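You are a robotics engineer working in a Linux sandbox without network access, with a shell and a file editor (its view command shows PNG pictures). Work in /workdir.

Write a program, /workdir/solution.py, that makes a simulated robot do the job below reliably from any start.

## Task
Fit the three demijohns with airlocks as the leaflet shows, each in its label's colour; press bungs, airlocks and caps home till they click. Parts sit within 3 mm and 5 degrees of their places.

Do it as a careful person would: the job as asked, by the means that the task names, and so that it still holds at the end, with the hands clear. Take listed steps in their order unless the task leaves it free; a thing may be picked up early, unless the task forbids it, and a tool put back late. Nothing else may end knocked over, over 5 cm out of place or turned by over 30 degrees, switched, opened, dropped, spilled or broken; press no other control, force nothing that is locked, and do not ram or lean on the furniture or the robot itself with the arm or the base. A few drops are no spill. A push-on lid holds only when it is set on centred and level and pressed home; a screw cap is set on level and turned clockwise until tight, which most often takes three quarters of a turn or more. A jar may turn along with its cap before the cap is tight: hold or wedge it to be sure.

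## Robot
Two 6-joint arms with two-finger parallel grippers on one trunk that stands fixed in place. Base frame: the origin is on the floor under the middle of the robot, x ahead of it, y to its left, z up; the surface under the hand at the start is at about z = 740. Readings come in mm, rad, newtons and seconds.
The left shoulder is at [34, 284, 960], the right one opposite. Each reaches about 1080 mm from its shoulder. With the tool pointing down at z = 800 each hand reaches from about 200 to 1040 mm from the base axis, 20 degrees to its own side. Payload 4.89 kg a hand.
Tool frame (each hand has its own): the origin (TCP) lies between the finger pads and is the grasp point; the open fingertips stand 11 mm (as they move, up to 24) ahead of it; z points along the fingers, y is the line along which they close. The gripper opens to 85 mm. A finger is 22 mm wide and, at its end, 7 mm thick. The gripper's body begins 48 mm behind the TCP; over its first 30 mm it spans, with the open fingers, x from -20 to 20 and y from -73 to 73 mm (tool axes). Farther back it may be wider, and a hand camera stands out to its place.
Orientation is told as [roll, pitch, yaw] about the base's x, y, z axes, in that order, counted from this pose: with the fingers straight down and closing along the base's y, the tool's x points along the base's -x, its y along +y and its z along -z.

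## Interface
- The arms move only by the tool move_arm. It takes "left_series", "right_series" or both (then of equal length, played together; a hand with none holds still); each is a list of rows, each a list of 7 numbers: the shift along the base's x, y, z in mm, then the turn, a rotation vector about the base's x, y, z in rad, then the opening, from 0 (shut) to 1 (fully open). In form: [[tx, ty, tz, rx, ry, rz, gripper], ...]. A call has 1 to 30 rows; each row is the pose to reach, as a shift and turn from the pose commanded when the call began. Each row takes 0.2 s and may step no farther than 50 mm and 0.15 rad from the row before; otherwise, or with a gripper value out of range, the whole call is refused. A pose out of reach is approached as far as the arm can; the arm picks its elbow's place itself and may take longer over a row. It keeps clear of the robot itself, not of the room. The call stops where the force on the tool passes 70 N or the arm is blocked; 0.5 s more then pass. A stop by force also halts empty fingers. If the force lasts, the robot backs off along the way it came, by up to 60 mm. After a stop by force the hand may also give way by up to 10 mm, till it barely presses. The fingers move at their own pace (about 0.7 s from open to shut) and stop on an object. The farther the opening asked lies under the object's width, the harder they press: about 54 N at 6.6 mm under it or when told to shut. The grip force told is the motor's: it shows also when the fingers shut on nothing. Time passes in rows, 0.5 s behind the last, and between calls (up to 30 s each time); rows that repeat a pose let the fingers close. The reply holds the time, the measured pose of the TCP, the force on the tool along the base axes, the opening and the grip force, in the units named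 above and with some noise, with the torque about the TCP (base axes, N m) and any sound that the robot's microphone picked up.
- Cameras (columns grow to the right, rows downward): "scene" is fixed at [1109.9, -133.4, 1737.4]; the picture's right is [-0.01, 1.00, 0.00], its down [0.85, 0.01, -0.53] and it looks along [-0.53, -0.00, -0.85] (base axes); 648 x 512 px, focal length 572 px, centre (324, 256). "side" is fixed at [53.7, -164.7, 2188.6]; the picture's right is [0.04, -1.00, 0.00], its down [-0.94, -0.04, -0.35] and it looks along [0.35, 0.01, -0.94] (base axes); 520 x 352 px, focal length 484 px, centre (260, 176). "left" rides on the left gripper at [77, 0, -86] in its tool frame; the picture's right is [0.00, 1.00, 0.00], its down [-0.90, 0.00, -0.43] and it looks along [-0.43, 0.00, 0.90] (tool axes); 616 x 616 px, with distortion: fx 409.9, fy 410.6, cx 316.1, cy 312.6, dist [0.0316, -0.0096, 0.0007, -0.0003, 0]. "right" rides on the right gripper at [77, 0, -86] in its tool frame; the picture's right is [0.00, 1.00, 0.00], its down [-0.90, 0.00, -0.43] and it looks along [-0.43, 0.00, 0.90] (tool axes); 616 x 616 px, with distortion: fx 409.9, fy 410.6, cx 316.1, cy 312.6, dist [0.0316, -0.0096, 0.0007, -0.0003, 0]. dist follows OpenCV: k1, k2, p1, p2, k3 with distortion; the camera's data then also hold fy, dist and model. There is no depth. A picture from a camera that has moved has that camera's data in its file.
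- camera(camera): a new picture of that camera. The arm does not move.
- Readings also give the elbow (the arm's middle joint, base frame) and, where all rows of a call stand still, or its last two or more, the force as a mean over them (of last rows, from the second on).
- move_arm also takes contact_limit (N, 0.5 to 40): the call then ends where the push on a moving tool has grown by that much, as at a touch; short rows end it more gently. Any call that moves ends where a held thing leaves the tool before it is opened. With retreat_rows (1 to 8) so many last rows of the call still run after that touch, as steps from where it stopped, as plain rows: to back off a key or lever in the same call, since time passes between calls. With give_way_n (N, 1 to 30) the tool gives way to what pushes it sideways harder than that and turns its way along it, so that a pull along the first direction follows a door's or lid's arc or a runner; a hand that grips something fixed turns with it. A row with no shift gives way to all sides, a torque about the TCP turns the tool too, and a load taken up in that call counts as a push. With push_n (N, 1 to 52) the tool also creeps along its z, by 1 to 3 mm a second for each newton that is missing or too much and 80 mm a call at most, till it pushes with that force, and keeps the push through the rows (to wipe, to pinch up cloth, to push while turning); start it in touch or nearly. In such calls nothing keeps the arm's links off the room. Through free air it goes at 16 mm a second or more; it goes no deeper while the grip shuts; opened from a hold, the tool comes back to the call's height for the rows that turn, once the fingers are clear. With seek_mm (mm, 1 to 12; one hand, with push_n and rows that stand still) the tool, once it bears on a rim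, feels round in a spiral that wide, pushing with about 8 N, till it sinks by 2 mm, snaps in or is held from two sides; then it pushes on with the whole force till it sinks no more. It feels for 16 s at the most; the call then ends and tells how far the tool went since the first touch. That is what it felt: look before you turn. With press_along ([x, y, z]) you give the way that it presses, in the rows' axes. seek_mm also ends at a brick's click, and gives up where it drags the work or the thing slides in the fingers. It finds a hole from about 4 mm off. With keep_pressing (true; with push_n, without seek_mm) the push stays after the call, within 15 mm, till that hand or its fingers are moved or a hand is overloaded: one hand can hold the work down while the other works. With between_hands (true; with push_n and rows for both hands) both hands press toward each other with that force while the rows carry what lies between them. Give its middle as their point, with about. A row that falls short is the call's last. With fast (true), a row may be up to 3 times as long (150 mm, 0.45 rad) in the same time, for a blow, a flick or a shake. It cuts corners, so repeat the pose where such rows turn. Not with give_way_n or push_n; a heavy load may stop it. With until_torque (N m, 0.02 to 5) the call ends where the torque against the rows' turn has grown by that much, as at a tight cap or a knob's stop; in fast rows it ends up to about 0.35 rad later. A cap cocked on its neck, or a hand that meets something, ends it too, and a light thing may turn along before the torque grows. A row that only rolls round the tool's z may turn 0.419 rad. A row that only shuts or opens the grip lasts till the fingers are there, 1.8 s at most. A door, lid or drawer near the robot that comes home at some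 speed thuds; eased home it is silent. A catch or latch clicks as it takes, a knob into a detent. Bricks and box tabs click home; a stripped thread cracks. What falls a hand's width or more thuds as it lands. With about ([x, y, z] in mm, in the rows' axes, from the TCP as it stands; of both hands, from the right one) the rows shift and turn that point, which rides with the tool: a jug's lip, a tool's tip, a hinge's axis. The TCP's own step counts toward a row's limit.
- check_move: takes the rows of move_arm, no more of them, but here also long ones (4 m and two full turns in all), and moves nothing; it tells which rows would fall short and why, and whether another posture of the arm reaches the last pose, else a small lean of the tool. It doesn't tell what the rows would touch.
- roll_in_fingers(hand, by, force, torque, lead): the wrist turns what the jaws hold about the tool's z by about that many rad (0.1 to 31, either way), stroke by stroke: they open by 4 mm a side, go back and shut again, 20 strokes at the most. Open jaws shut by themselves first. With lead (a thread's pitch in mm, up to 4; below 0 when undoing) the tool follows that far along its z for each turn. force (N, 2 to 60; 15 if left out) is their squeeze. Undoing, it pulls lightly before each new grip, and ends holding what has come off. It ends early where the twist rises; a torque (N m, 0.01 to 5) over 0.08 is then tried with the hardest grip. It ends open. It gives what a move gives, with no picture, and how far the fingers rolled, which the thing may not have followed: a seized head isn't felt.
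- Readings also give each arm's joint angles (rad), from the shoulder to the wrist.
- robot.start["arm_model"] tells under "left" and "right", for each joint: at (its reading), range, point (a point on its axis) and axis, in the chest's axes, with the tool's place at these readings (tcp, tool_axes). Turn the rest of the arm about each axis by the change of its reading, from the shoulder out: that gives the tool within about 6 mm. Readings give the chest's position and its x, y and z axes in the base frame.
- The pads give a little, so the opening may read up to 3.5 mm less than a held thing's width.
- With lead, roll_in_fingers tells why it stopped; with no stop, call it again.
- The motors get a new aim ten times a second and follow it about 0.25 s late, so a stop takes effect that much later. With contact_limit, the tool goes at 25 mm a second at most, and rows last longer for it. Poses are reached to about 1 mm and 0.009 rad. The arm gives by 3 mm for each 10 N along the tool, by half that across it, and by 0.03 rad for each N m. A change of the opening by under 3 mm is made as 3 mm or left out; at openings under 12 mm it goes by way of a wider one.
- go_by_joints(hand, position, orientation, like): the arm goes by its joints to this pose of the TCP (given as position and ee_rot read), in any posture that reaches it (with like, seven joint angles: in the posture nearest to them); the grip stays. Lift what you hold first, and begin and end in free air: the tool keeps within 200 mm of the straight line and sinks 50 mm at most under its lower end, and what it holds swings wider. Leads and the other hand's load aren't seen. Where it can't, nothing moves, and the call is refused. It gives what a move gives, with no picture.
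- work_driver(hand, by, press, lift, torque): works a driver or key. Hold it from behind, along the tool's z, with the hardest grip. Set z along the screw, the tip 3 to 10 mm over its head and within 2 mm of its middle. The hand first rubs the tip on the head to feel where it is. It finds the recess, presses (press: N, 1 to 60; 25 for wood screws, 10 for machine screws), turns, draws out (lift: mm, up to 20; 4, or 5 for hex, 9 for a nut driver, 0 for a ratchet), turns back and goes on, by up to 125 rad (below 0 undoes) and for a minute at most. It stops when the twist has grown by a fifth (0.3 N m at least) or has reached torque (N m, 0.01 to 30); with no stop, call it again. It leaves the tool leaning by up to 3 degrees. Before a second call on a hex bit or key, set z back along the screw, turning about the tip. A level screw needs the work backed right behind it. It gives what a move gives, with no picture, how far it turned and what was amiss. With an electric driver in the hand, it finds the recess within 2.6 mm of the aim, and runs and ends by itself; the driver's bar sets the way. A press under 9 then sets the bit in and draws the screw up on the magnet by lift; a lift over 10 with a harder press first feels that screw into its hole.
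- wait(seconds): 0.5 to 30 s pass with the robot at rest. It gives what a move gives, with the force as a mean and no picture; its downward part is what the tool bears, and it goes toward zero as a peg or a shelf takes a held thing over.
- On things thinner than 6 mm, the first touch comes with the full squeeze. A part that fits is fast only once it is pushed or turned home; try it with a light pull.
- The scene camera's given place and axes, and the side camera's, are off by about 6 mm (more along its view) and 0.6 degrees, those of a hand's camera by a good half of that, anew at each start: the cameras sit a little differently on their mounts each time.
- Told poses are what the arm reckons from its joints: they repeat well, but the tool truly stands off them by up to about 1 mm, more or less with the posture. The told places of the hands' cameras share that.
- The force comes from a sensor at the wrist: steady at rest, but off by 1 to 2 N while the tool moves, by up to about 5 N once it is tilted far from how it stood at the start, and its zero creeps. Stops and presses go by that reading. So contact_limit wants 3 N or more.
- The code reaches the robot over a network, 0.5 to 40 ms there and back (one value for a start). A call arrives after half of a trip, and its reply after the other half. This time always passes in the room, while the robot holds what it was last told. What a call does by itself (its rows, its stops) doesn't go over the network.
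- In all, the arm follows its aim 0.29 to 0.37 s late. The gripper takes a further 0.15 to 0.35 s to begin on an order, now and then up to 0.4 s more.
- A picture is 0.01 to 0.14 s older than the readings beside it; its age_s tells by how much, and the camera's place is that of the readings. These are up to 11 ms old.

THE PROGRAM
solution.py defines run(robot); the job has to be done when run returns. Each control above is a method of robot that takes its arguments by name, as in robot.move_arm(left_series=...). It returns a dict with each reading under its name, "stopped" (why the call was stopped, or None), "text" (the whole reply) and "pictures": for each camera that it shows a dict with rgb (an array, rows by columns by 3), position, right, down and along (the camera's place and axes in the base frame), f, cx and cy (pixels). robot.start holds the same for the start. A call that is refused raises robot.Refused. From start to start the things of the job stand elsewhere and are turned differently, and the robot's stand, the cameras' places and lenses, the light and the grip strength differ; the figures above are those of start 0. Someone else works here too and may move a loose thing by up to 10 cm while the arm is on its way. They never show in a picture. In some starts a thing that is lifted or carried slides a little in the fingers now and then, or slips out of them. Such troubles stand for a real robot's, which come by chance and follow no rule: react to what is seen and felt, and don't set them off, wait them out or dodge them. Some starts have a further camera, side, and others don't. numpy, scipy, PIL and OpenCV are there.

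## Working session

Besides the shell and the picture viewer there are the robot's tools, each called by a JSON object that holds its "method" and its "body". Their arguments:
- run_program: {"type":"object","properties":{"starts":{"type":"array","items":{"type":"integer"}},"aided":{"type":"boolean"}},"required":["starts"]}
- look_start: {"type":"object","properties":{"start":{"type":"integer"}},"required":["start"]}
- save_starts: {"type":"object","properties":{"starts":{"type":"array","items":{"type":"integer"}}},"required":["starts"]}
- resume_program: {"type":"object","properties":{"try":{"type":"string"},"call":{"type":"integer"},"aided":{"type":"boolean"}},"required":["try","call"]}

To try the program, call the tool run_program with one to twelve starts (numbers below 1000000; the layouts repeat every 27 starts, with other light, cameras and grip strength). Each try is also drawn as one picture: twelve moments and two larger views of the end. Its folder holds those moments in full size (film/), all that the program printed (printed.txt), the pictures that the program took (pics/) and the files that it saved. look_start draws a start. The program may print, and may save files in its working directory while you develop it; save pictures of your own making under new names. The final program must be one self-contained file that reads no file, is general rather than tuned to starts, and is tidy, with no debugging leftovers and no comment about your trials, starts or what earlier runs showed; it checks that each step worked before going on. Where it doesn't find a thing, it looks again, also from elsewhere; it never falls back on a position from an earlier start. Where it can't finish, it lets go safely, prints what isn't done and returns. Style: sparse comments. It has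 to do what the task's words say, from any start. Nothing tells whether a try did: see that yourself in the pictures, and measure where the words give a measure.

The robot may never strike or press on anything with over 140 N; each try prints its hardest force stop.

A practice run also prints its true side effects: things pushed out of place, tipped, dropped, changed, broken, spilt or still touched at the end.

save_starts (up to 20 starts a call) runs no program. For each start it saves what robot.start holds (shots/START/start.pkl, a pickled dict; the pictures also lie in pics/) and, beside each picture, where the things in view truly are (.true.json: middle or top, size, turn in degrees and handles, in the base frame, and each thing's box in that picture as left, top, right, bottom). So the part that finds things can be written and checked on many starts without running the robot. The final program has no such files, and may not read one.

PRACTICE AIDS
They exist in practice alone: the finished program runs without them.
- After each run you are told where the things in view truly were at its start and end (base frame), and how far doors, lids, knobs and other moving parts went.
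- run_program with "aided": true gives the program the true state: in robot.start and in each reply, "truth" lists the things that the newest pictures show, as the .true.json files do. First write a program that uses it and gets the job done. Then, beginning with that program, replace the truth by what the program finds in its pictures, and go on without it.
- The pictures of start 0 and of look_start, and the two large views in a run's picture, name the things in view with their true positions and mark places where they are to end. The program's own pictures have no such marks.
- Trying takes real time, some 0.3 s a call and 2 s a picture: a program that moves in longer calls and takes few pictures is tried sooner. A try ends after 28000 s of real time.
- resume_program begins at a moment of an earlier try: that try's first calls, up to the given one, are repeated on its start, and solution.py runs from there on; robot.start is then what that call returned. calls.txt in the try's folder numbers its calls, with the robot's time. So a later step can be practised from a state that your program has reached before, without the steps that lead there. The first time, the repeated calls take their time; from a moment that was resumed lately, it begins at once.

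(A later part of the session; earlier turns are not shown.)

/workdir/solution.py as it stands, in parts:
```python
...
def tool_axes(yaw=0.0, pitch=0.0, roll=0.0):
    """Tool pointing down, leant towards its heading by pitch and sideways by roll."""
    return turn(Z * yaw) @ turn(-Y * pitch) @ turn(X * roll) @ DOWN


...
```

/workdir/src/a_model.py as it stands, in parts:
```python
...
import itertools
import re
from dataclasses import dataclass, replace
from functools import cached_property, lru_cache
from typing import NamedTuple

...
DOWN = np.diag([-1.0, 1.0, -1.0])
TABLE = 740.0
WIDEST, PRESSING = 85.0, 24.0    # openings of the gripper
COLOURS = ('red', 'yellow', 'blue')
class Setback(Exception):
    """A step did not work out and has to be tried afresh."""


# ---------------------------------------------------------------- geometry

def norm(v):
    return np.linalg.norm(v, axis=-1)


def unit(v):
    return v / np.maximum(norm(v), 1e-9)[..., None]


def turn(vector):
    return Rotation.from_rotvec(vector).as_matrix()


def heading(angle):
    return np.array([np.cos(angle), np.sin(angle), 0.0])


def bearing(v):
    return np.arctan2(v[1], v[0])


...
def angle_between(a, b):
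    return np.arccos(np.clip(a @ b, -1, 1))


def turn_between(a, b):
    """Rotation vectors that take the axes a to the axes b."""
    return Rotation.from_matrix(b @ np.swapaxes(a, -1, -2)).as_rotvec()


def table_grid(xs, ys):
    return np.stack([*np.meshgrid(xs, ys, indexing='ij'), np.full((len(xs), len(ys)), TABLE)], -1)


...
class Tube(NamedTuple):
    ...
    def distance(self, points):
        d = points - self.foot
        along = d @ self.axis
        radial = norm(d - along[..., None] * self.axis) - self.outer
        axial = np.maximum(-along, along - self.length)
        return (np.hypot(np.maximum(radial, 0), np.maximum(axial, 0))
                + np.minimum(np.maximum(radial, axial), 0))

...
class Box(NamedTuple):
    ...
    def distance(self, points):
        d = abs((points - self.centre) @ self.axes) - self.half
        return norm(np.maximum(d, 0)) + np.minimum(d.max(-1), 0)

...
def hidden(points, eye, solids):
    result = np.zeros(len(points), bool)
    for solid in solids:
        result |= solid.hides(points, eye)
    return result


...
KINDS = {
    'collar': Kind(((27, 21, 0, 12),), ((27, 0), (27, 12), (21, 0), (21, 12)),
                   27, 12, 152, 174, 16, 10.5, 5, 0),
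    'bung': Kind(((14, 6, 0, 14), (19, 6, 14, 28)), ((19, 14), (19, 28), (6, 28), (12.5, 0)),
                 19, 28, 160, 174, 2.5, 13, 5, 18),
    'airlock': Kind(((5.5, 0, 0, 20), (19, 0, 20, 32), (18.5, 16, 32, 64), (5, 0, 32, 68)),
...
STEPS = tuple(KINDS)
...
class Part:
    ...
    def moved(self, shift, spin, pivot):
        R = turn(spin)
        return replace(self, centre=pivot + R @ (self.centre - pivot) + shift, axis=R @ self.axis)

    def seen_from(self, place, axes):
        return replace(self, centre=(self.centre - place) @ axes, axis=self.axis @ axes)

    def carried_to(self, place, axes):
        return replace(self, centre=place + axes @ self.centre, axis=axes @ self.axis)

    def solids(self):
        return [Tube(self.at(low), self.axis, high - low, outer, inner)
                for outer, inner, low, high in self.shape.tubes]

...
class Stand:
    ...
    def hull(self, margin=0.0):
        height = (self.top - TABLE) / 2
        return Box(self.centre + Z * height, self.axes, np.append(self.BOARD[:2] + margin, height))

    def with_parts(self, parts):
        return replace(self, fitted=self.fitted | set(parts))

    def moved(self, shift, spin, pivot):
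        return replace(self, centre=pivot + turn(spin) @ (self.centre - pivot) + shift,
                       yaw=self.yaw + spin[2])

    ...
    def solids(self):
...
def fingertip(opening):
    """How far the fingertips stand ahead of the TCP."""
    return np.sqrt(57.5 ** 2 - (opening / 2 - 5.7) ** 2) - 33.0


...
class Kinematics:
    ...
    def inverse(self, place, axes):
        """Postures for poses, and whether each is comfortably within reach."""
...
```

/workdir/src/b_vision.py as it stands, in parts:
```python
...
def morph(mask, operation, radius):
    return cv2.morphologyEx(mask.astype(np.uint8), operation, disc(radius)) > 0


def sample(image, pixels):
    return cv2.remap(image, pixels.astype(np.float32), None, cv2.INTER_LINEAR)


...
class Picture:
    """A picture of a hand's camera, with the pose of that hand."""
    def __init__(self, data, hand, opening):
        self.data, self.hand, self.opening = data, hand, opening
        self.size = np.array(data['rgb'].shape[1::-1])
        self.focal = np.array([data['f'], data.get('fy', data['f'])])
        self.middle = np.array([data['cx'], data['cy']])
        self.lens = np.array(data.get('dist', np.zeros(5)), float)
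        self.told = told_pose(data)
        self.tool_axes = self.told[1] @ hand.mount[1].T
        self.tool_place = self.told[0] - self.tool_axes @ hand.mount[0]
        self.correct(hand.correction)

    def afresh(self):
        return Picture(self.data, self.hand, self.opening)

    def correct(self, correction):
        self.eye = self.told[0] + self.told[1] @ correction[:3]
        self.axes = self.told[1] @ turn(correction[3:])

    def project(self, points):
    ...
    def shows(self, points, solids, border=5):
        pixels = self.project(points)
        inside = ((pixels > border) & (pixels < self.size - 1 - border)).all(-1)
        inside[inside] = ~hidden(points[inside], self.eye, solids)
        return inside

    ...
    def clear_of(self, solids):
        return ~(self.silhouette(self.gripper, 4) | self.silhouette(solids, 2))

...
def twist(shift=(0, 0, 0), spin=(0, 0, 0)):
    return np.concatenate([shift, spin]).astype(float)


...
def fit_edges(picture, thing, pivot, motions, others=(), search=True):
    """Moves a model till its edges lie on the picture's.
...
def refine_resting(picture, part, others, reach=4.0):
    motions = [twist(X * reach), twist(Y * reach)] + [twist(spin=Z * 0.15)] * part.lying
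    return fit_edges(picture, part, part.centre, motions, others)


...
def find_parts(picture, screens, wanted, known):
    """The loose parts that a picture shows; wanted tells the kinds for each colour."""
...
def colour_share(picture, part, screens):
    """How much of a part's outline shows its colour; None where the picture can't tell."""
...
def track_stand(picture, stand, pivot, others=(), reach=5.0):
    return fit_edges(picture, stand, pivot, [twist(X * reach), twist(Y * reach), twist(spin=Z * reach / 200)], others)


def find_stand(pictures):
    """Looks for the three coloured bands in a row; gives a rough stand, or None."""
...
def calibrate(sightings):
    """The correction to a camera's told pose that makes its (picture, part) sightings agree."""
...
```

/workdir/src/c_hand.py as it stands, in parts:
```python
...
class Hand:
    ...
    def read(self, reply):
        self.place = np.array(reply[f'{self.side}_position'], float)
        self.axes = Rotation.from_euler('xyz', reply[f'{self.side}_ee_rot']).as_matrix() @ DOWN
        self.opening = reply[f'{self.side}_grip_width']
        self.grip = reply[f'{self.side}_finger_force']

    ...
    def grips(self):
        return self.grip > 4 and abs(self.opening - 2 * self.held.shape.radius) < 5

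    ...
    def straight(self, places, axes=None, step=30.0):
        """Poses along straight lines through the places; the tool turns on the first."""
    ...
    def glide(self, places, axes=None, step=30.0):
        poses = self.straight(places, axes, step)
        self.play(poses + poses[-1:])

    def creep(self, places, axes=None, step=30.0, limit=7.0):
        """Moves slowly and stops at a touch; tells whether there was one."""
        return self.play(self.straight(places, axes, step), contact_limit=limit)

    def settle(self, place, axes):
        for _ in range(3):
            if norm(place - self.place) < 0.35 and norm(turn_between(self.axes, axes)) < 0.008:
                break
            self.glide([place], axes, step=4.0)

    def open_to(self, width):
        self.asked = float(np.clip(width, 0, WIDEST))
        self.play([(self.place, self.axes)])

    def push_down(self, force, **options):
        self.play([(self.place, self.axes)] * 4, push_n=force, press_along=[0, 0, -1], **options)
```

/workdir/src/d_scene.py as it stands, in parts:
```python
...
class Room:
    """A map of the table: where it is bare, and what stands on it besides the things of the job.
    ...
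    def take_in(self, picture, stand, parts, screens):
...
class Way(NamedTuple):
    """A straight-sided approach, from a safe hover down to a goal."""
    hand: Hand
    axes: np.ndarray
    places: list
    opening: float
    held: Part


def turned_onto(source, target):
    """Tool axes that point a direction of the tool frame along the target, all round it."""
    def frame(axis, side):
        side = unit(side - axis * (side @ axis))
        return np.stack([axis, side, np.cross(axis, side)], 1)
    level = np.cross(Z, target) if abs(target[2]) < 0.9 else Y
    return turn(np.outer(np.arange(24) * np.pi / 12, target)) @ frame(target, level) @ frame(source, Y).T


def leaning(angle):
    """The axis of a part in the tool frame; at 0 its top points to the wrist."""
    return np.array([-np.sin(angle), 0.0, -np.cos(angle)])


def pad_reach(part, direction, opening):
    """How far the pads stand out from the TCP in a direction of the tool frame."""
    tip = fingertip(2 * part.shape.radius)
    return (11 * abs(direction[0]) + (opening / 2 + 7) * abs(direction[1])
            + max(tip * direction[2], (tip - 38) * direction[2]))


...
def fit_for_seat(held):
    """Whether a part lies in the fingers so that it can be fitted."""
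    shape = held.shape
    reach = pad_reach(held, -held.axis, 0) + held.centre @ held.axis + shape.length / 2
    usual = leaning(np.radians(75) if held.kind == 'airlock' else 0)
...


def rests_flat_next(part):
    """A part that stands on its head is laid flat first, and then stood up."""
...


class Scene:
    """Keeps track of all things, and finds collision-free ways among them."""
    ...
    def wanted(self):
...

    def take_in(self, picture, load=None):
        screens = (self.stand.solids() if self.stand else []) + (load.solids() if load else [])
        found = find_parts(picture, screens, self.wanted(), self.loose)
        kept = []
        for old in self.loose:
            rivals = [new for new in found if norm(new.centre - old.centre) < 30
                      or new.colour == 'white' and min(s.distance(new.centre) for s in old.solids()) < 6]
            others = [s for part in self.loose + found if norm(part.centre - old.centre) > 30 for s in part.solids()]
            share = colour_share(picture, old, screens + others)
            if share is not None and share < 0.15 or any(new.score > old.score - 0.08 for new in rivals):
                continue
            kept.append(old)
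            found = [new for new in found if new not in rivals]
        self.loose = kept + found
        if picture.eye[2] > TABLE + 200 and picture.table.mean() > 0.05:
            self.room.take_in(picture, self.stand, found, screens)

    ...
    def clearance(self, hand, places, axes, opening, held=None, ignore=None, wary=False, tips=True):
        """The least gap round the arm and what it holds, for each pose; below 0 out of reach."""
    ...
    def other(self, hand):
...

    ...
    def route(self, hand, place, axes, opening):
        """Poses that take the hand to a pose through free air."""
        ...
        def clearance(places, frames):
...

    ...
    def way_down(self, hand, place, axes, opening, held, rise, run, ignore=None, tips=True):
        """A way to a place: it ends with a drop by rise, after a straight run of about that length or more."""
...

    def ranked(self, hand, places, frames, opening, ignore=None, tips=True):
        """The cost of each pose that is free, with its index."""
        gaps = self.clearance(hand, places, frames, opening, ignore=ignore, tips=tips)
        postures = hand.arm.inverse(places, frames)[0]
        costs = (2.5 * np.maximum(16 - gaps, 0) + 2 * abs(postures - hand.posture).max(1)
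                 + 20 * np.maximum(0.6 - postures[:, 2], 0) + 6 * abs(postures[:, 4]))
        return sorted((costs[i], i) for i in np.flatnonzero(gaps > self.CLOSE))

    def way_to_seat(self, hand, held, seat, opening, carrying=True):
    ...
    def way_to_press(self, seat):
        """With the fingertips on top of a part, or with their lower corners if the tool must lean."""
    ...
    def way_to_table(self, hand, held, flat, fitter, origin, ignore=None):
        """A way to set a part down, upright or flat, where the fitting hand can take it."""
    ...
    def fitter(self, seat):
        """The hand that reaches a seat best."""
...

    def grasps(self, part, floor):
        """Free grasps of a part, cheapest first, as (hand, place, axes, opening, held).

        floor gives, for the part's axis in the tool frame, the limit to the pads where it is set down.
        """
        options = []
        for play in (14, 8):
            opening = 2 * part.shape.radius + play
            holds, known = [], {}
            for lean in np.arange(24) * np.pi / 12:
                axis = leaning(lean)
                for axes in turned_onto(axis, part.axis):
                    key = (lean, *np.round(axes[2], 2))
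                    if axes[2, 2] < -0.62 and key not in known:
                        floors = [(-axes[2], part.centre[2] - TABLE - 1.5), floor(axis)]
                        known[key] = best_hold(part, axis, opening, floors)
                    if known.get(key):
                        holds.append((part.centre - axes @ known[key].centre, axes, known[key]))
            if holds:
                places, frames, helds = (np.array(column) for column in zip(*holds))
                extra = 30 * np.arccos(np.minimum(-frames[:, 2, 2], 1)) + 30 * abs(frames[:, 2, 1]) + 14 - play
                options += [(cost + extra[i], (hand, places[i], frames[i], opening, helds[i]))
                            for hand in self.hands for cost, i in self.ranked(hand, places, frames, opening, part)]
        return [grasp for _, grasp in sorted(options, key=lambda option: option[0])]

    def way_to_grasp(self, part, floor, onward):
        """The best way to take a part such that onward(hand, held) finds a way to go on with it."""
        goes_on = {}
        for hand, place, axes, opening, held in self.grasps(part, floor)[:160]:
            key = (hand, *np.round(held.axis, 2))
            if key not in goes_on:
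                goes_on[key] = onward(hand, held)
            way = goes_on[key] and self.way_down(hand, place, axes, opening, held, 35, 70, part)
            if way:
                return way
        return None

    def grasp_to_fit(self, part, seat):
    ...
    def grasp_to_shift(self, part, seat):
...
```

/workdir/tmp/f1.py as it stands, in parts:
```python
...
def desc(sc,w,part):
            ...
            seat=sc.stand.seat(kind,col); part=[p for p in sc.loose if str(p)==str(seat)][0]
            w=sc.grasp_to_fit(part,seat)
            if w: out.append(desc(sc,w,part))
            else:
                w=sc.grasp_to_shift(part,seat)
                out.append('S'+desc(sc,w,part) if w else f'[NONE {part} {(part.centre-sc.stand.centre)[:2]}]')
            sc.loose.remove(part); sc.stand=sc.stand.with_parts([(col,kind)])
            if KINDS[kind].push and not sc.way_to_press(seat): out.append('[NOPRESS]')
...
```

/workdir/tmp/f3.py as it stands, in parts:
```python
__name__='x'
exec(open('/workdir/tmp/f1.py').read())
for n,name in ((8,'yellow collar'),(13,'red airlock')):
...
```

```bash
cd /workdir; python - <<'EOF'
s=open('src/d_scene.py').read()
s=s.replace("def turned_onto(source, target):","def turned_onto(source, target, steps=24):")
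s=s.replace("return turn(np.outer(np.arange(24) * np.pi / 12, target)) @","return turn(np.outer(np.arange(steps) * 2 * np.pi / steps, target)) @")
s=s.replace('''    def ranked(self, hand, places, frames, opening, ignore=None, tips=True):
        """The cost of each pose that is free, with its index."""
        gaps = self.clearance(hand, places, frames, opening, ignore=ignore, tips=tips)
''','''    def ranked(self, hand, places, frames, opening, ignore=None, tips=True, least=CLOSE):
        """The cost of each pose that is free, with its index."""
        gaps = np.concatenate([self.clearance(hand, places[i:i + 100], frames[i:i + 100], opening,
                                              ignore=ignore, tips=tips) for i in range(0, len(places), 100)])
''')
s=s.replace('''        costs = (2.5 * np.maximum(16 - gaps, 0) + 2 * abs(postures - hand.posture).max(1)
                 + 20 * np.maximum(0.6 - postures[:, 2], 0) + 6 * abs(postures[:, 4]))
        return sorted((costs[i], i) for i in np.flatnonzero(gaps > self.CLOSE))''','''        costs = (0.2 * np.maximum(18 - gaps, 0) ** 2 + 2 * abs(postures - hand.posture).max(1)
                 + 20 * np.maximum(0.6 - postures[:, 2], 0) + 6 * abs(postures[:, 4]))
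        return sorted((costs[i], i) for i in np.flatnonzero(gaps > least))''')
s=s.replace("    def grasps(self, part, floor):","    def grasps(self, part, floor, thorough):")
s=s.replace('''        options = []
        for play in (14, 8):''','''        options = []
        steps, plays, least = (72, (9,), self.CLOSE) if thorough else (24, (14, 9), 7)
        for play in plays:''')
s=s.replace('''            for lean in np.arange(24) * np.pi / 12:
                axis = leaning(lean)
                for axes in turned_onto(axis, part.axis):''','''            for lean in np.arange(steps) * 2 * np.pi / steps:
                axis = leaning(lean)
                for axes in turned_onto(axis, part.axis, steps):''')
s=s.replace('''                options += [(cost + extra[i], (hand, places[i], frames[i], opening, helds[i]))
                            for hand in self.hands for cost, i in self.ranked(hand, places, frames, opening, part)]''','''                options += [(cost + extra[i], (hand, places[i], frames[i], opening, helds[i])) for hand in self.hands
                            for cost, i in self.ranked(hand, places, frames, opening, part, least=least)]''')
a=s.index("    def way_to_grasp(")
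s=s[:a]+'''    def first_grasp(self, part, floor, onward, thorough):
        """The best way to take a part such that onward(hand, held) finds a way to go on with it."""
        goes_on, tried = {}, 0
        for hand, place, axes, opening, held in self.grasps(part, floor, thorough):
            key = (hand, *np.round(held.axis, 2))
            if key not in goes_on:
                goes_on[key] = onward(hand, held)
            if goes_on[key]:
                way, tried = self.way_down(hand, place, axes, opening, held, 35, 70, part), tried + 1
                if way or tried > 40:
                    return way
        return None

    def way_to_grasp(self, part, seat, to_fit=True):
        """A grasp from which the part can be fitted, else one from which it can be laid in a better place."""
        shape, flat = part.shape, rests_flat_next(part)

        def over_seat(axis):
            return -axis, shape.depth - shape.length / 2

        def over_table(axis):
            return (unit(Z - axis * axis[2]), shape.radius - 1.5) if flat else (-axis, shape.length / 2 - 1.5)

        def to_seat(hand, held):
            return fit_for_seat(held) and self.way_to_seat(hand, held, seat, 2 * shape.radius + 10)

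        def to_table(hand, held):
            return self.way_to_table(hand, held, flat, self.fitter(seat), part.centre, part)

        aims = [(over_seat, to_seat)] * (to_fit and not part.upset) + [(over_table, to_table)]
        for thorough, (floor, onward) in itertools.product((False, True), aims):
            way = self.first_grasp(part, floor, onward, thorough)
            if way:
                return way._replace(fits=onward is to_seat)
        return None
'''
s=s.replace('''    opening: float
    held: Part
''','''    opening: float
    held: Part
    fits: bool = False    # whether the part can be fitted from this grasp
''')
open('src/d_scene.py','w').write(s)
EOF
cat > src/e_job.py <<'EOF'


# ---------------------------------------------------------------- the job

class Job:
    TRIES = 9

    def __init__(self, robot):
        self.hands = [Hand(robot, side) for side in ('right', 'left')]
        self.scene = Scene(self.hands)
        self.busy = None          # the hand at work; the other one is parked
        self.album = []           # pictures for the calibration; None once that is done
        self.last_place = {}      # where each part was last seen or held
        self.doubtful = False     # whether the latest picture failed to bear out a stand that had not moved
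        self.done = set()

    # ------------------------------------------------------------ getting about

    def park(self, hand):
        outward = np.sign(hand.arm.base[1])
        for angle in outward * np.array([0.3, 0.15, 0, -0.15, -0.3, -0.45]):
            place, axes = hand.arm.base + 430 * heading(angle) + Z * 200, turn(Z * angle) @ DOWN
            if self.scene.clearance(hand, place[None], axes, WIDEST, wary=True)[0] > 2 * Scene.WIDE:
                if norm(place - hand.place) > 10:
                    hand.play(self.scene.route(hand, place, axes, hand.asked))
                return

    def travel(self, hand, place, axes, opening):
        if hand is not self.busy:
            self.park(self.scene.other(hand))
            self.busy = hand
        poses = self.scene.route(hand, place, axes, hand.asked if hand.held else opening)
        if not hand.held:
            hand.asked = min(opening, WIDEST)
        hand.play(poses)

    def back_off(self, hand):
        """From among things up into free air."""
        scene, lengths = self.scene, np.arange(0.0, 330, 10)
        inward = unit((hand.arm.base - hand.place) * [1, 1, 0])
        best = (-np.inf, None)
        for direction in (Z, -hand.axes[:, 2], unit(Z - hand.axes[:, 2]), unit(Z + 0.3 * inward), unit(Z + inward)):
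            places = hand.place + np.outer(lengths, direction)
            safe = scene.clearance(hand, places, hand.axes, hand.opening, hand.held, wary=True) > Scene.WIDE
            if safe[0]:
                return
            if safe.any():
                end = np.argmax(safe) + 1
                merit = np.minimum(scene.clearance(hand, places[1:end], hand.axes, hand.opening), 10)
                merit = merit.min() + 0.3 * merit.mean() + 2 * direction[2]
                best = max(best, (merit, places[end - 1]), key=lambda option: option[0])
        hand.creep([hand.place + Z * 80 if best[1] is None else best[1]], limit=25)

    def arrive(self, plan):
        """Goes to the hover of the way that plan gives, and looks, till the way stands as planned."""
        looked = None
        for _ in range(6):
            way = plan()
            hand = way.hand
            if (hand is looked and norm(way.places[0] - hand.place) < 25
                    and norm(turn_between(hand.axes, way.axes)) < 0.15):
                if not hand.held:
                    hand.asked = way.opening
                hand.glide(way.places[:1], way.axes, step=10)
                return way
            self.travel(hand, way.places[0], way.axes, way.opening)
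            looked = hand if self.look(hand) else None
        raise Setback('things keep changing')

    def withdraw(self, way):
        hand = way.hand
        hand.play(hand.straight([np.append(hand.place[:2], way.places[1][2])], step=12))
        hand.glide([way.places[0]], way.axes, step=25)

    # ------------------------------------------------------------ looking

    def digest(self, picture):
        """Takes in what a picture shows; tells whether the stand is where it was."""
        scene, hand = self.scene, picture.hand
        if hand.held:
            self.check_hold(picture)
        load = hand.held and hand.held.carried_to(picture.tool_place, picture.tool_axes)
        if scene.stand:
            fit = track_stand(picture, scene.stand, scene.stand.centre, load.solids() if load else [],
                              5.0 if self.album is None else 14.0)
            note('stand', picture, fit)
            if fit.count > 80 and fit.support < 0.33:
                if not self.doubtful:
                    return False
            elif fit.count > 150:
                scene.stand = fit.thing
        scene.take_in(picture, load)
        return True

    def look(self, hand):
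        """Tells whether the hand has stayed in place; it leaves it to find a stand that has moved."""
        picture = hand.picture()
        if self.album is not None:
            self.album.append(picture.afresh())
        stayed = self.digest(picture)
        self.doubtful = False
        if not stayed:
            self.locate_stand(hand)
        return stayed

    def views(self, hands, spots, screens):
        """High poses within reach, each with the spots that it shows."""
        grid = table_grid(np.arange(400, 901, 100), np.arange(-650, 451, 100)).reshape(-1, 3) + Z * 350
        places, frames = (np.array(column) for column in zip(*itertools.product(grid, turned_onto(-Z, Z, 8))))
        views = []
        for hand in hands:
            sample_picture = hand.first_picture
            usable = np.pad(sample_picture.clear_of([])[20:-20, 20:-20], 20)
            usable = morph(usable, cv2.MORPH_ERODE, 12).astype(np.float32)
            within = hand.arm.inverse(places, frames)[1]
            for place, axes in zip(places[within], frames[within]):
                eye = place + axes @ hand.mount[0]
                alike = sample_picture.tool_place + (spots - place) @ axes @ sample_picture.tool_axes.T
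                shown = (sample(usable, sample_picture.project(alike)[None])[0] > 0.5) & (norm(spots - eye) < 620)
                views.append((hand, place, axes, shown & ~hidden(spots, eye, screens)))
        return views

    def go_to_view(self, views, weights):
        """Moves to the view that shows the most weight, and takes it off the list; gives it, or None."""
        def merit(view):
            hand, place, axes, shown = view
            effort = norm(place - hand.place) / 4000 + norm(turn_between(hand.axes, axes)) / 20
            return weights[shown].sum() * (1 - effort - 0.25 * (hand is not self.busy))
        views.sort(key=merit)
        while views and weights[views[-1][3]].sum() >= 1:
            hand, place, axes, _ = view = views.pop()
            if self.scene.clearance(hand, place[None], axes, WIDEST, hand.held, wary=True)[0] > Scene.WIDE:
                self.travel(hand, place, axes, WIDEST)
                return view
        return None

    def stand_in(self, pictures):
        rough, old = find_stand(pictures), self.scene.stand
        if rough is None or old and rough.colours != old.colours:
            return None
        rough = rough.with_parts(old.fitted if old else ())
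        fits = [track_stand(picture, rough, rough.centre, reach=14) for picture in pictures]
        fit = max(fits, key=lambda f: f.support * f.count)
        note('found', pictures[0], fit)
        return fit.thing if fit.support > 0.4 and fit.count > 200 else None

    def locate_stand(self, hand=None):
        old = self.scene.stand
        middle, span = (old.centre, 260) if old else (np.array([700.0, 0, TABLE]), 500)
        spots = middle + Z * 30 + table_grid([-130, -55, 20], np.linspace(-span, span, 13)).reshape(-1, 3) * [1, 1, 0]
        views = [view for view in self.views([hand] if hand else self.hands, spots, []) if view[1][0] < middle[0] - 60]
        weights = np.ones(len(spots))
        for _ in range(6):
            view = self.go_to_view(views, weights)
            if view is None:
                break
            picture = view[0].picture()
            stand = self.stand_in([picture])
            if stand:
                self.doubtful = bool(old) and norm(stand.centre - old.centre) < 4
                self.scene.stand = stand
                self.digest(picture)
                return
            weights[view[3]] *= 0.6
        raise Setback('the stand is not to be seen')

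    def search(self, found, near=None):
        """Looks over the table, view by view, till found() or till nothing is left to see."""
        scene = self.scene
        spots = scene.room.cells[::6, ::6].reshape(-1, 3) + Z * 12
        spots = spots[scene.stand.hull().distance(spots) > 12]
        views = self.views([self.busy] if self.busy and self.busy.held else self.hands, spots, [scene.stand.hull(6)])
        unseen = np.ones(len(spots))
        focus = 1 if near is None else 0.2 + 3 * np.exp(-(norm((spots - near)[:, :2]) / 130) ** 2)
        for count in range(24):
            bare = morph(scene.room.bare, cv2.MORPH_DILATE, 12)
            index = np.rint((spots[:, :2] - scene.room.cells[0, 0, :2]) / Room.STEP).astype(int)
            weights = unseen * focus * bare[index[:, 0], index[:, 1]]
            if found(max(weights[view[3]].sum() for view in views)):
                return True
            view = self.go_to_view(views, weights)
            if view is None:
                return False
            if self.look(view[0]):
                unseen[view[3]] *= 0.04
        return found(0)

    def calibrate_camera(self, hand):
        """Views one part from all round, which shows how the camera truly sits on its mount."""
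        scene = self.scene
        marks = sorted((part for part in scene.loose if not part.lying and part.score > 0.85),
                       key=lambda part: abs(norm((part.centre - hand.arm.base)[:2]) - 560)
                       - min(scene.stand.hull().distance(part.centre), 250))
        for mark, angle in itertools.product(marks[:1], (-2.1, -0.7, 0.7, 2.1)):
            axes = turn(Z * (bearing(mark.centre - hand.arm.base) + angle)) @ DOWN
            places = mark.centre + np.outer(np.arange(110, 330, 20), Z)
            free = scene.clearance(hand, places, axes, WIDEST, wary=True) > Scene.WIDE
            if free.any():
                self.travel(hand, places[np.argmax(free)], axes, WIDEST)
                self.look(hand)
        sightings = [(picture, part) for picture in self.album if picture.hand is hand
                     for part in picture.parts if part.score > 0.85 and not part.lying]
        hand.correction, miss = calibrate(sightings)
        note('calibrated', hand, len(sightings), miss)

    def survey(self):
        scene = self.scene
        pictures = [hand.first_picture for hand in self.hands]
        scene.stand = self.stand_in(pictures)
        for picture in pictures:
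            scene.take_in(picture)
        self.album += [picture.afresh() for picture in pictures]
        if not scene.stand:
            self.locate_stand()
        self.search(lambda gain: gain < 12 or gain < 40 and not self.missing())
        for hand in sorted(self.hands, key=lambda hand: hand is not self.busy):
            self.calibrate_camera(hand)
        scene.room = Room()
        for picture in self.album:
            self.digest(picture.afresh())
        self.album = None

    def candidates(self, seat):
        return sorted((part for part in self.scene.loose if str(part) == str(seat)), key=lambda part: -part.score)

    def missing(self):
        stand = self.scene.stand
        seats = [str(stand.seat(kind, colour)) for kind in STEPS for colour in COLOURS
                 if (colour, kind) not in stand.fitted]
        return Counter(seats) - Counter(str(part) for part in self.scene.loose if part.score > 0.8)

    # ------------------------------------------------------------ taking and laying down

    def check_hold(self, picture):
        """Measures how the part lies in the fingers."""
        hand = picture.hand
        place, axes = picture.tool_place, picture.tool_axes
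        pivot = place + axes[:, 2] * (fingertip(hand.opening) - 8)
        fit = fit_edges(picture, hand.held.carried_to(place, axes), pivot,
                        [twist(axes[:, 0] * 4), twist(axes[:, 2] * 4), twist(spin=axes[:, 1] * 0.1), twist(axes[:, 1] * 0.6)])
        note('hold', picture, fit)
        if fit.support > 0.35:
            hand.held = fit.thing.seen_from(place, axes)

    def take(self, part, seat, to_fit=True):
        """Picks a part up; gives the way by which it did."""
        scene = self.scene

        def plan():
            nonlocal part
            near = [p for p in self.candidates(seat) if norm(p.centre - part.centre) < 130]
            if not near:
                raise Setback(f'the {seat} is not where it was')
            part = min(near, key=lambda p: norm(p.centre - part.centre))
            self.last_place[str(part)] = part.centre
            way = scene.way_to_grasp(part, seat, to_fit)
            if not way:
                raise Blocked(part)
            return way

        way = self.arrive(plan)
        hand = way.hand
        note('grasp', way, part)
        if hand.creep(way.places[1:]):
            raise Setback(f'something is in the way of the {part}')
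        picture = hand.picture()
        others = scene.stand.solids()
        fit = refine_resting(picture, part, others)
        share = colour_share(picture, fit.thing, others)
        note('at grasp', picture, fit, share)
        scene.loose.remove(part)
        if fit.support < 0.35 or share is not None and share < 0.25:
            raise Setback(f'the {part} is not between the fingers')
        shift = (fit.thing.centre - way.axes @ way.held.centre - hand.place) * [1, 1, 0]
        if norm(shift) > 1.5:
            hand.creep([hand.place + shift], step=3)
        held = fit.thing.seen_from(hand.place, hand.axes)
        hand.held = replace(held, centre=held.centre * [1, 0, 1], axis=unit(held.axis * [1, 0, 1]))
        hand.open_to(2 * part.shape.radius - part.shape.squeeze)
        self.withdraw(way)
        return way

    def lay_down(self, hand, seat, flat):
        def plan():
            for goal in (flat, True):
                way = self.scene.way_to_table(hand, hand.held, goal, self.scene.fitter(seat), hand.place)
                if way:
                    return way
            raise Setback(f'no place to lay the {seat} down')

        way = self.arrive(plan)
        note('lay', way)
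        if hand.creep([way.places[1], way.places[2] + Z * 6]):
            raise Setback('something is in the way on the table')
        hand.creep([way.places[2] - Z * 2], step=2, limit=4)
        self.scene.loose.append(replace(hand.load, score=0.75))
        hand.held = None
        hand.open_to(way.opening)
        self.withdraw(way)
        self.look(hand)

    def shift(self, part):
        """Moves a part to an open spot."""
        colour = COLOURS[1] if part.kind == 'float' else part.colour
        seat = self.scene.stand.seat(part.kind, colour)
        way = self.take(part, seat, to_fit=False)
        self.lay_down(way.hand, seat, rests_flat_next(part))

    def clear_the_back(self):
        """Brings forward the parts that the growing stacks would put out of reach."""
        scene = self.scene
        for kind in STEPS[1:]:
            for part in [p for p in scene.loose if p.kind == kind and p.score > 0.75]:
                bare = scene.stand
                if bare.hull().distance(part.centre) > 250 or part not in scene.loose:
                    continue
                colour = COLOURS[1] if kind == 'float' else part.colour
                scene.stand = bare.with_parts(itertools.product(COLOURS, STEPS[:STEPS.index(kind) + 1]))
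                free = any(scene.grasps(part, lambda axis: (-axis, part.shape.length / 2), False))
                scene.stand = bare
                note('back', part, free)

    # ------------------------------------------------------------ fitting

    def aim(self, hand, kind, colour):
        """Looks at the held part and its seat; gives the tool's pose with the part home, and the error."""
        scene = self.scene
        picture = hand.picture()
        self.check_hold(picture)
        load = hand.held.carried_to(picture.tool_place, picture.tool_axes)
        stand = replace(scene.stand, focus=colour)
        fit = fit_edges(picture, stand, stand.centre, [twist(X * 4), twist(Y * 4)], load.solids())
        note('mouth', picture, fit)
        if fit.support < 0.3:
            self.doubtful = False
            raise Setback(f'the {colour} demijohn is not where it was')
        seat = fit.thing.seat(kind, colour)
        tilt = np.cross(load.axis, Z)
        axes = turn(tilt * (norm(tilt) > 0.025)) @ picture.tool_axes
        return seat.centre - axes @ hand.held.centre, axes

    def insert(self, hand, kind, colour):
        scene, shape = self.scene, KINDS[kind]
        opening = 2 * shape.radius + 10

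        def plan():
            way = fit_for_seat(hand.held) and scene.way_to_seat(hand, hand.held, scene.stand.seat(kind, colour), opening)
            if not way:
                raise Awkward()
            return way

        way = self.arrive(plan)
        note('seat', way)
        if hand.creep(way.places[1:2]):
            raise Setback(f'something is in the way over the {colour} demijohn')
        travel = shape.mouth - shape.seat
        for attempt in range(4):
            home, axes = self.aim(hand, kind, colour)
            if norm((home - hand.place)[:2]) > 3 or norm(turn_between(hand.axes, axes)) > 0.06:
                hand.settle(home + Z * (travel + 6), axes)
                home, axes = self.aim(hand, kind, colour)
            hand.settle(home + Z * (travel + 3), axes)
            note('aimed', hand, home)
            hand.clicked = False
            spare = -2.0
            if kind == 'float':    # the fingers do not fit into the cup
                tips = home[2] - pad_reach(hand.held, -hand.held.axis, 0)
                spare = max(0.0, TABLE + KINDS['cap'].mouth + 1 - tips)
            touched = hand.creep([home + Z * spare], axes, step=2.5, limit=4)
            proud = hand.place[2] - home[2]
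            note('descended', hand, touched, proud, travel)
            if not touched or proud < travel - shape.lead:
                break
            hand.glide([home + Z * (travel + 6)], axes, step=5)
        else:
            raise Setback(f'the {hand.held} does not go in')
        if shape.push and not hand.clicked:
            hand.push_down(shape.push)
            note('pushed', hand, hand.place[2] - home[2])
        hand.held = None
        hand.open_to(opening)
        scene.stand = scene.stand.with_parts([(colour, kind)])
        if hand.clicked or not shape.push:
            self.done.add((colour, kind))
        self.withdraw(way)

    def press(self, kind, colour):
        """Presses a part home with the fingertips."""
        def plan():
            way = self.scene.way_to_press(self.scene.stand.seat(kind, colour))
            if not way:
                raise Setback(f'no way to press the {colour} {kind}')
            return way

        way = self.arrive(plan)
        hand = way.hand
        hand.clicked = False
        if hand.creep(way.places[1:2]):
            raise Setback(f'something is in the way over the {colour} demijohn')
        touched = hand.creep([way.places[2] - Z * 4], step=3, limit=4)
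        note('touched', hand, touched, hand.place[2] - way.places[2][2])
        if touched:
            hand.push_down(50)
        proud = hand.place[2] - way.places[2][2]
        note('pressed', hand, proud)
        self.withdraw(way)
        if hand.clicked or touched and abs(proud) < 1:
            self.done.add((colour, kind))

    def fetch(self, seat):
        """Gets the part for a seat into a hand, by way of the table where one grasp won't do."""
        if not self.candidates(seat):
            self.search(lambda gain: self.candidates(seat), self.last_place.get(str(seat)))
        parts = self.candidates(seat)
        if not parts:
            raise Setback(f'the {seat} is not to be seen')
        part = min(parts, key=lambda p: norm(p.centre - seat.centre) - 2000 * min(p.score, 0.8))
        way = self.take(part, seat)
        if not way.fits:
            self.lay_down(way.hand, seat, rests_flat_next(part))

    def advance(self, kind, colour):
        """Takes the next step towards having this part fitted."""
        seat = self.scene.stand.seat(kind, colour)
        hand = self.busy
        if (colour, kind) in self.scene.stand.fitted:
            self.press(kind, colour)
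        elif not hand.held:
            self.fetch(seat)
        else:
            try:
                self.insert(hand, kind, colour)
            except Awkward:
                self.lay_down(hand, seat, kind == 'airlock')

    def recover(self):
        hand = self.busy
        if hand.held and not hand.grips():
            self.last_place[str(hand.held)] = hand.load.centre
            hand.held = None
        self.back_off(hand)
        self.look(hand)

    def persist(self, step, finished):
        """Repeats a step till the work is finished; tells whether it is."""
        setbacks = 0
        for _ in range(4 * self.TRIES):
            if finished() or setbacks == self.TRIES:
                break
            try:
                step()
            except Setback as setback:
                print(f'Trying again: {setback}')
                setbacks += 1
                with suppress(Setback):
                    self.recover()
        return finished()

    def work(self):
        if not self.persist(self.survey, lambda: self.album is None):
            return
        for kind, colour in itertools.product(STEPS, self.scene.stand.colours):
            note('step', kind, colour)
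            if not self.persist(lambda: self.advance(kind, colour), lambda: (colour, kind) in self.done):
                return

    def finish(self):
        for hand in self.hands:
            with suppress(Setback):
                self.back_off(hand)
                self.park(hand)
        left = [f'{colour} {kind}' for kind in STEPS for colour in COLOURS if (colour, kind) not in self.done]
        print('Not done: ' + ', '.join(left) if left else 'All three demijohns are fitted.')


def run(robot):
    job = Job(robot)
    job.work()
    job.finish()
EOF
python - <<'EOF'
s=open('/workdir/src/a_model.py').read()
s=s.replace("import re\n","import re\nfrom collections import Counter\nfrom contextlib import suppress\n")
s=s.replace('''    """A step did not work out and has to be tried afresh."""
''','''    """A step did not work out and has to be tried afresh."""


class Blocked(Setback):
    """There is no free grasp of a part."""


class Awkward(Setback):
    """The part lies in the fingers so that it can't be fitted."""
''')
open('/workdir/src/a_model.py','w').write(s)
s=open('/workdir/src/b_vision.py').read()
s=s.replace('''    def afresh(self):
        return Picture(self.data, self.hand, self.opening)
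''','''        self.parts = []

    def afresh(self):
        """The same picture without what has been worked out from its pixels."""
        picture = Picture(self.data, self.hand, self.opening)
        picture.parts = self.parts
        return picture
''').replace("self.correct(hand.correction)\n\n        self.parts","self.correct(hand.correction)\n        self.parts")
open('/workdir/src/b_vision.py','w').write(s)
s=open('/workdir/src/d_scene.py').read()
s=s.replace("        found = find_parts(picture, screens, self.wanted(), self.loose)\n","        found = picture.parts[:] = find_parts(picture, screens, self.wanted(), self.loose)\n")
open('/workdir/src/d_scene.py','w').write(s)
EOF
cat > src/z_dev.py <<'EOF'


# ---------------------------------------------------------------- DEV
import pickle, time, traceback
np.set_printoptions(precision=1, suppress=True, linewidth=200)
class Spy:
    def __init__(s, robot):
        s.robot, s.start, s.Refused = robot, robot.start, robot.Refused
        s.calls = s.pics = 0; s.truth = {}; s.clock = 0; s.last = robot.start; s.log = open('log.txt', 'w'); s.T = robot.start.get('truth'); s.t0 = time.time(); s.inside = 0
    def say(s, *a):
        print(f'[{s.calls} p{s.pics} {s.clock:.0f}s]', *a, file=s.log, flush=True)
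    def move_arm(s, **kw):
        t = time.time(); r = s.robot.move_arm(**kw); s.inside += time.time() - t; s.calls += 1; s.clock = r['clock']; s.last = r
        extra = [l for l in r['text'].split('\n') if not l.startswith(('left', 'right', 'chest', 'clock', 'truth'))]
        if extra: s.say('   .', ' | '.join(extra)[:230])
        return r
    def camera(s, **kw):
        t = time.time(); r = s.robot.camera(**kw); s.inside += time.time() - t; s.calls += 1; s.pics += 1; s.T = r.get('truth')
        return r
SPY = JOB = None
def true_of(part):
    if not SPY.T: return None
    c = [t for t in SPY.T if t['name'].endswith(part.kind) and (part.kind == 'float' or t['name'].startswith(part.colour))]
    return min(c, key=lambda t: norm(t['centre'] - part.centre)) if c else None
def vs(part):
    t = true_of(part)
    return '' if t is None else f"err {part.centre - t['centre']} tilt {np.degrees(angle_between(part.axis, Z)):.0f}/{t['tilt']}"
def vs_stand(st):
    t = [t for t in SPY.T or [] if 'stand' in t['name']]
    return f"{st.centre[:2]} {np.degrees(st.yaw):.1f}" + (f" err {(st.centre - t[0]['centre'])[:2]} {np.degrees(st.yaw) - t[0]['yaw'] - 90:.1f}" if t else '')
def keep(tag, picture, thing):
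    h = picture.hand
    state = dict(tag=tag, data={k: v for k, v in picture.data.items() if k != 'rgb'}, side=h.side, opening=picture.opening, mount=h.mount, balance=h.balance, correction=h.correction,
                 thing=dict(vars(thing)), held=h.held and dict(vars(h.held)), stand=JOB.scene.stand and dict(vars(JOB.scene.stand)), loose=[dict(vars(p)) for p in JOB.scene.loose], truth=SPY.T, pic=SPY.pics)
    with open('states.pkl', 'ab') as f: pickle.dump(state, f)
def note(tag, *a):
    say = SPY.say
    if tag in ('stand', 'found', 'mouth'):
        keep(tag, a[0], a[1].thing)
        if a[1].count > 20: say(tag, a[0].hand.side, f'{a[1].support:.2f}/{a[1].count}', vs_stand(a[1].thing))
    elif tag == 'hold':
        p, f = a; keep(tag, p, f.thing); h = f.thing.seen_from(p.tool_place, p.tool_axes); o = p.hand.held
        say(tag, f'{f.support:.2f}/{f.count}', 'moved', h.centre - o.centre, f'{np.degrees(np.cross(o.axis, h.axis)[1]):.1f}deg', vs(f.thing), 'w', p.hand.opening, p.hand.grip)
    elif tag == 'at grasp':
        p, f, share = a; keep(tag, p, f.thing); say(tag, f'{f.support:.2f}/{f.count}', share and round(share, 2), f.thing.centre, vs(f.thing))
    elif tag in ('grasp', 'seat', 'lay'):
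        w = a[0]; g = JOB.scene.clearance(w.hand, w.places[-1][None], w.axes, w.opening, ignore=a[1] if len(a) > 1 else None, tips=tag != 'seat')[0]
        say(tag, w.hand.side, w.places[-1], 'hover', w.places[0] - w.places[-1], 'z', w.axes[:, 2] * 10, 'x', w.axes[:, 0] * 10, f'gap {g:.0f}', 'held', w.held.centre, 'fits' * w.fits, vs(a[1]) if len(a) > 1 else '')
    elif tag == 'calibrated':
        say(tag, a[0].side, a[0].correction[:3], np.degrees(a[0].correction[3:]) * 10, a[1:])
    elif tag == 'aimed':
        say(tag, 'off', (a[0].place - a[1]))
    elif tag in ('descended', 'pushed', 'touched', 'pressed'):
        h = a[0]; say(tag, *[np.round(v, 1) for v in a[1:]], 'click' * h.clicked, 'F', SPY.last[h.side + '_ft_force'], 'w', h.opening, h.grip)
    elif tag == 'step':
        if a == (STEPS[0], JOB.scene.stand.colours[0]):
            r = JOB.scene.room; say('room far', r.far, 'right', r.right, 'leaflet', r.leaflet_front, 'missing', dict(JOB.missing()))
            for p in JOB.scene.loose: say('    ', p, p.centre, round(p.score, 2), 'UPSET' * p.upset)
            im = np.dstack([r.fields[..., i] < 0 for i in range(3)]).astype('u1') * 200 + r.bare[..., None].astype('u1') * 55
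            cv2.imwrite('room.png', cv2.resize(im, None, fx=2, fy=2, interpolation=0))
        say('=====', *a, f'real {time.time() - SPY.t0:.0f} in robot {SPY.inside:.0f}')
    else:
        say(tag, *a)
_print = print
def print(*a, **kw):
    if 'file' not in kw and SPY: SPY.say('!!!', *a)
    _print(*a, **kw)
def run(robot):
    global SPY, JOB
    SPY = Spy(robot)
    JOB = Job(SPY)
    try:
        JOB.work()
        JOB.finish()
    except Exception:
        print(traceback.format_exc())
    print(f'calls {SPY.calls} pics {SPY.pics} clock {SPY.clock:.0f} real {time.time() - SPY.t0:.0f} in robot {SPY.inside:.0f}')
EOF
cat > tmp/build.sh <<'EOF'
cd /workdir
if [ "$1" = final ]; then cat src/[a-y]_*.py | grep -v '^ *note(' > solution.py; else cat src/*.py > solution.py; fi
python -m py_compile solution.py && (python -m pyflakes solution.py 2>/dev/null; true)
EOF
bash tmp/build.sh; python - <<'EOF'
s=open('/workdir/tmp/f1.py').read()
s=s.replace('''            w=sc.grasp_to_fit(part,seat)
            if w: out.append(desc(sc,w,part))
            else:
                w=sc.grasp_to_shift(part,seat)
                out.append('S'+desc(sc,w,part) if w else f'[NONE {part} {(part.centre-sc.stand.centre)[:2]}]')
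''','''            w=sc.way_to_grasp(part,seat)
            out.append('S'*(not w.fits)+desc(sc,w,part) if w else f'[NONE {part} {(part.centre-sc.stand.centre)[:2]}]')
''')
open('/workdir/tmp/f1.py','w').write(s)
EOF
python tmp/f1.py 8 13 16 17
```

```text
8 [ 820. -140.] Sl15/26 r10/7 l0/41 r0/53 r0/34 l15/51 r21/8 r0/47 r15/28 Sl15/17 r0/36 r15/52 r0/42 r0/42 Sr45/8 7
13 [720. -90.] r0/35 l15/22 l0/28 r0/53 r15/15 l0/53 r0/31 r0/47 r28/8 r0/15 r0/19 r0/56 r0/42 r15/21 r0/42 8
16 [720.  10.] l0/21 l0/41 l0/41 l0/12 l0/30 l0/53 r0/47 r16/16 r0/23 l0/60 r0/28 l0/47 [NONE blue cap [139.  32.]] r0/30 l0/24 16
17 [ 720. -190.] r0/26 l15/36 l0/23 r0/34 r0/53 l0/39 r0/24 r0/18 Sr33/12 r0/60 r0/60 r0/16 r15/25 r0/22 r0/32 6
```

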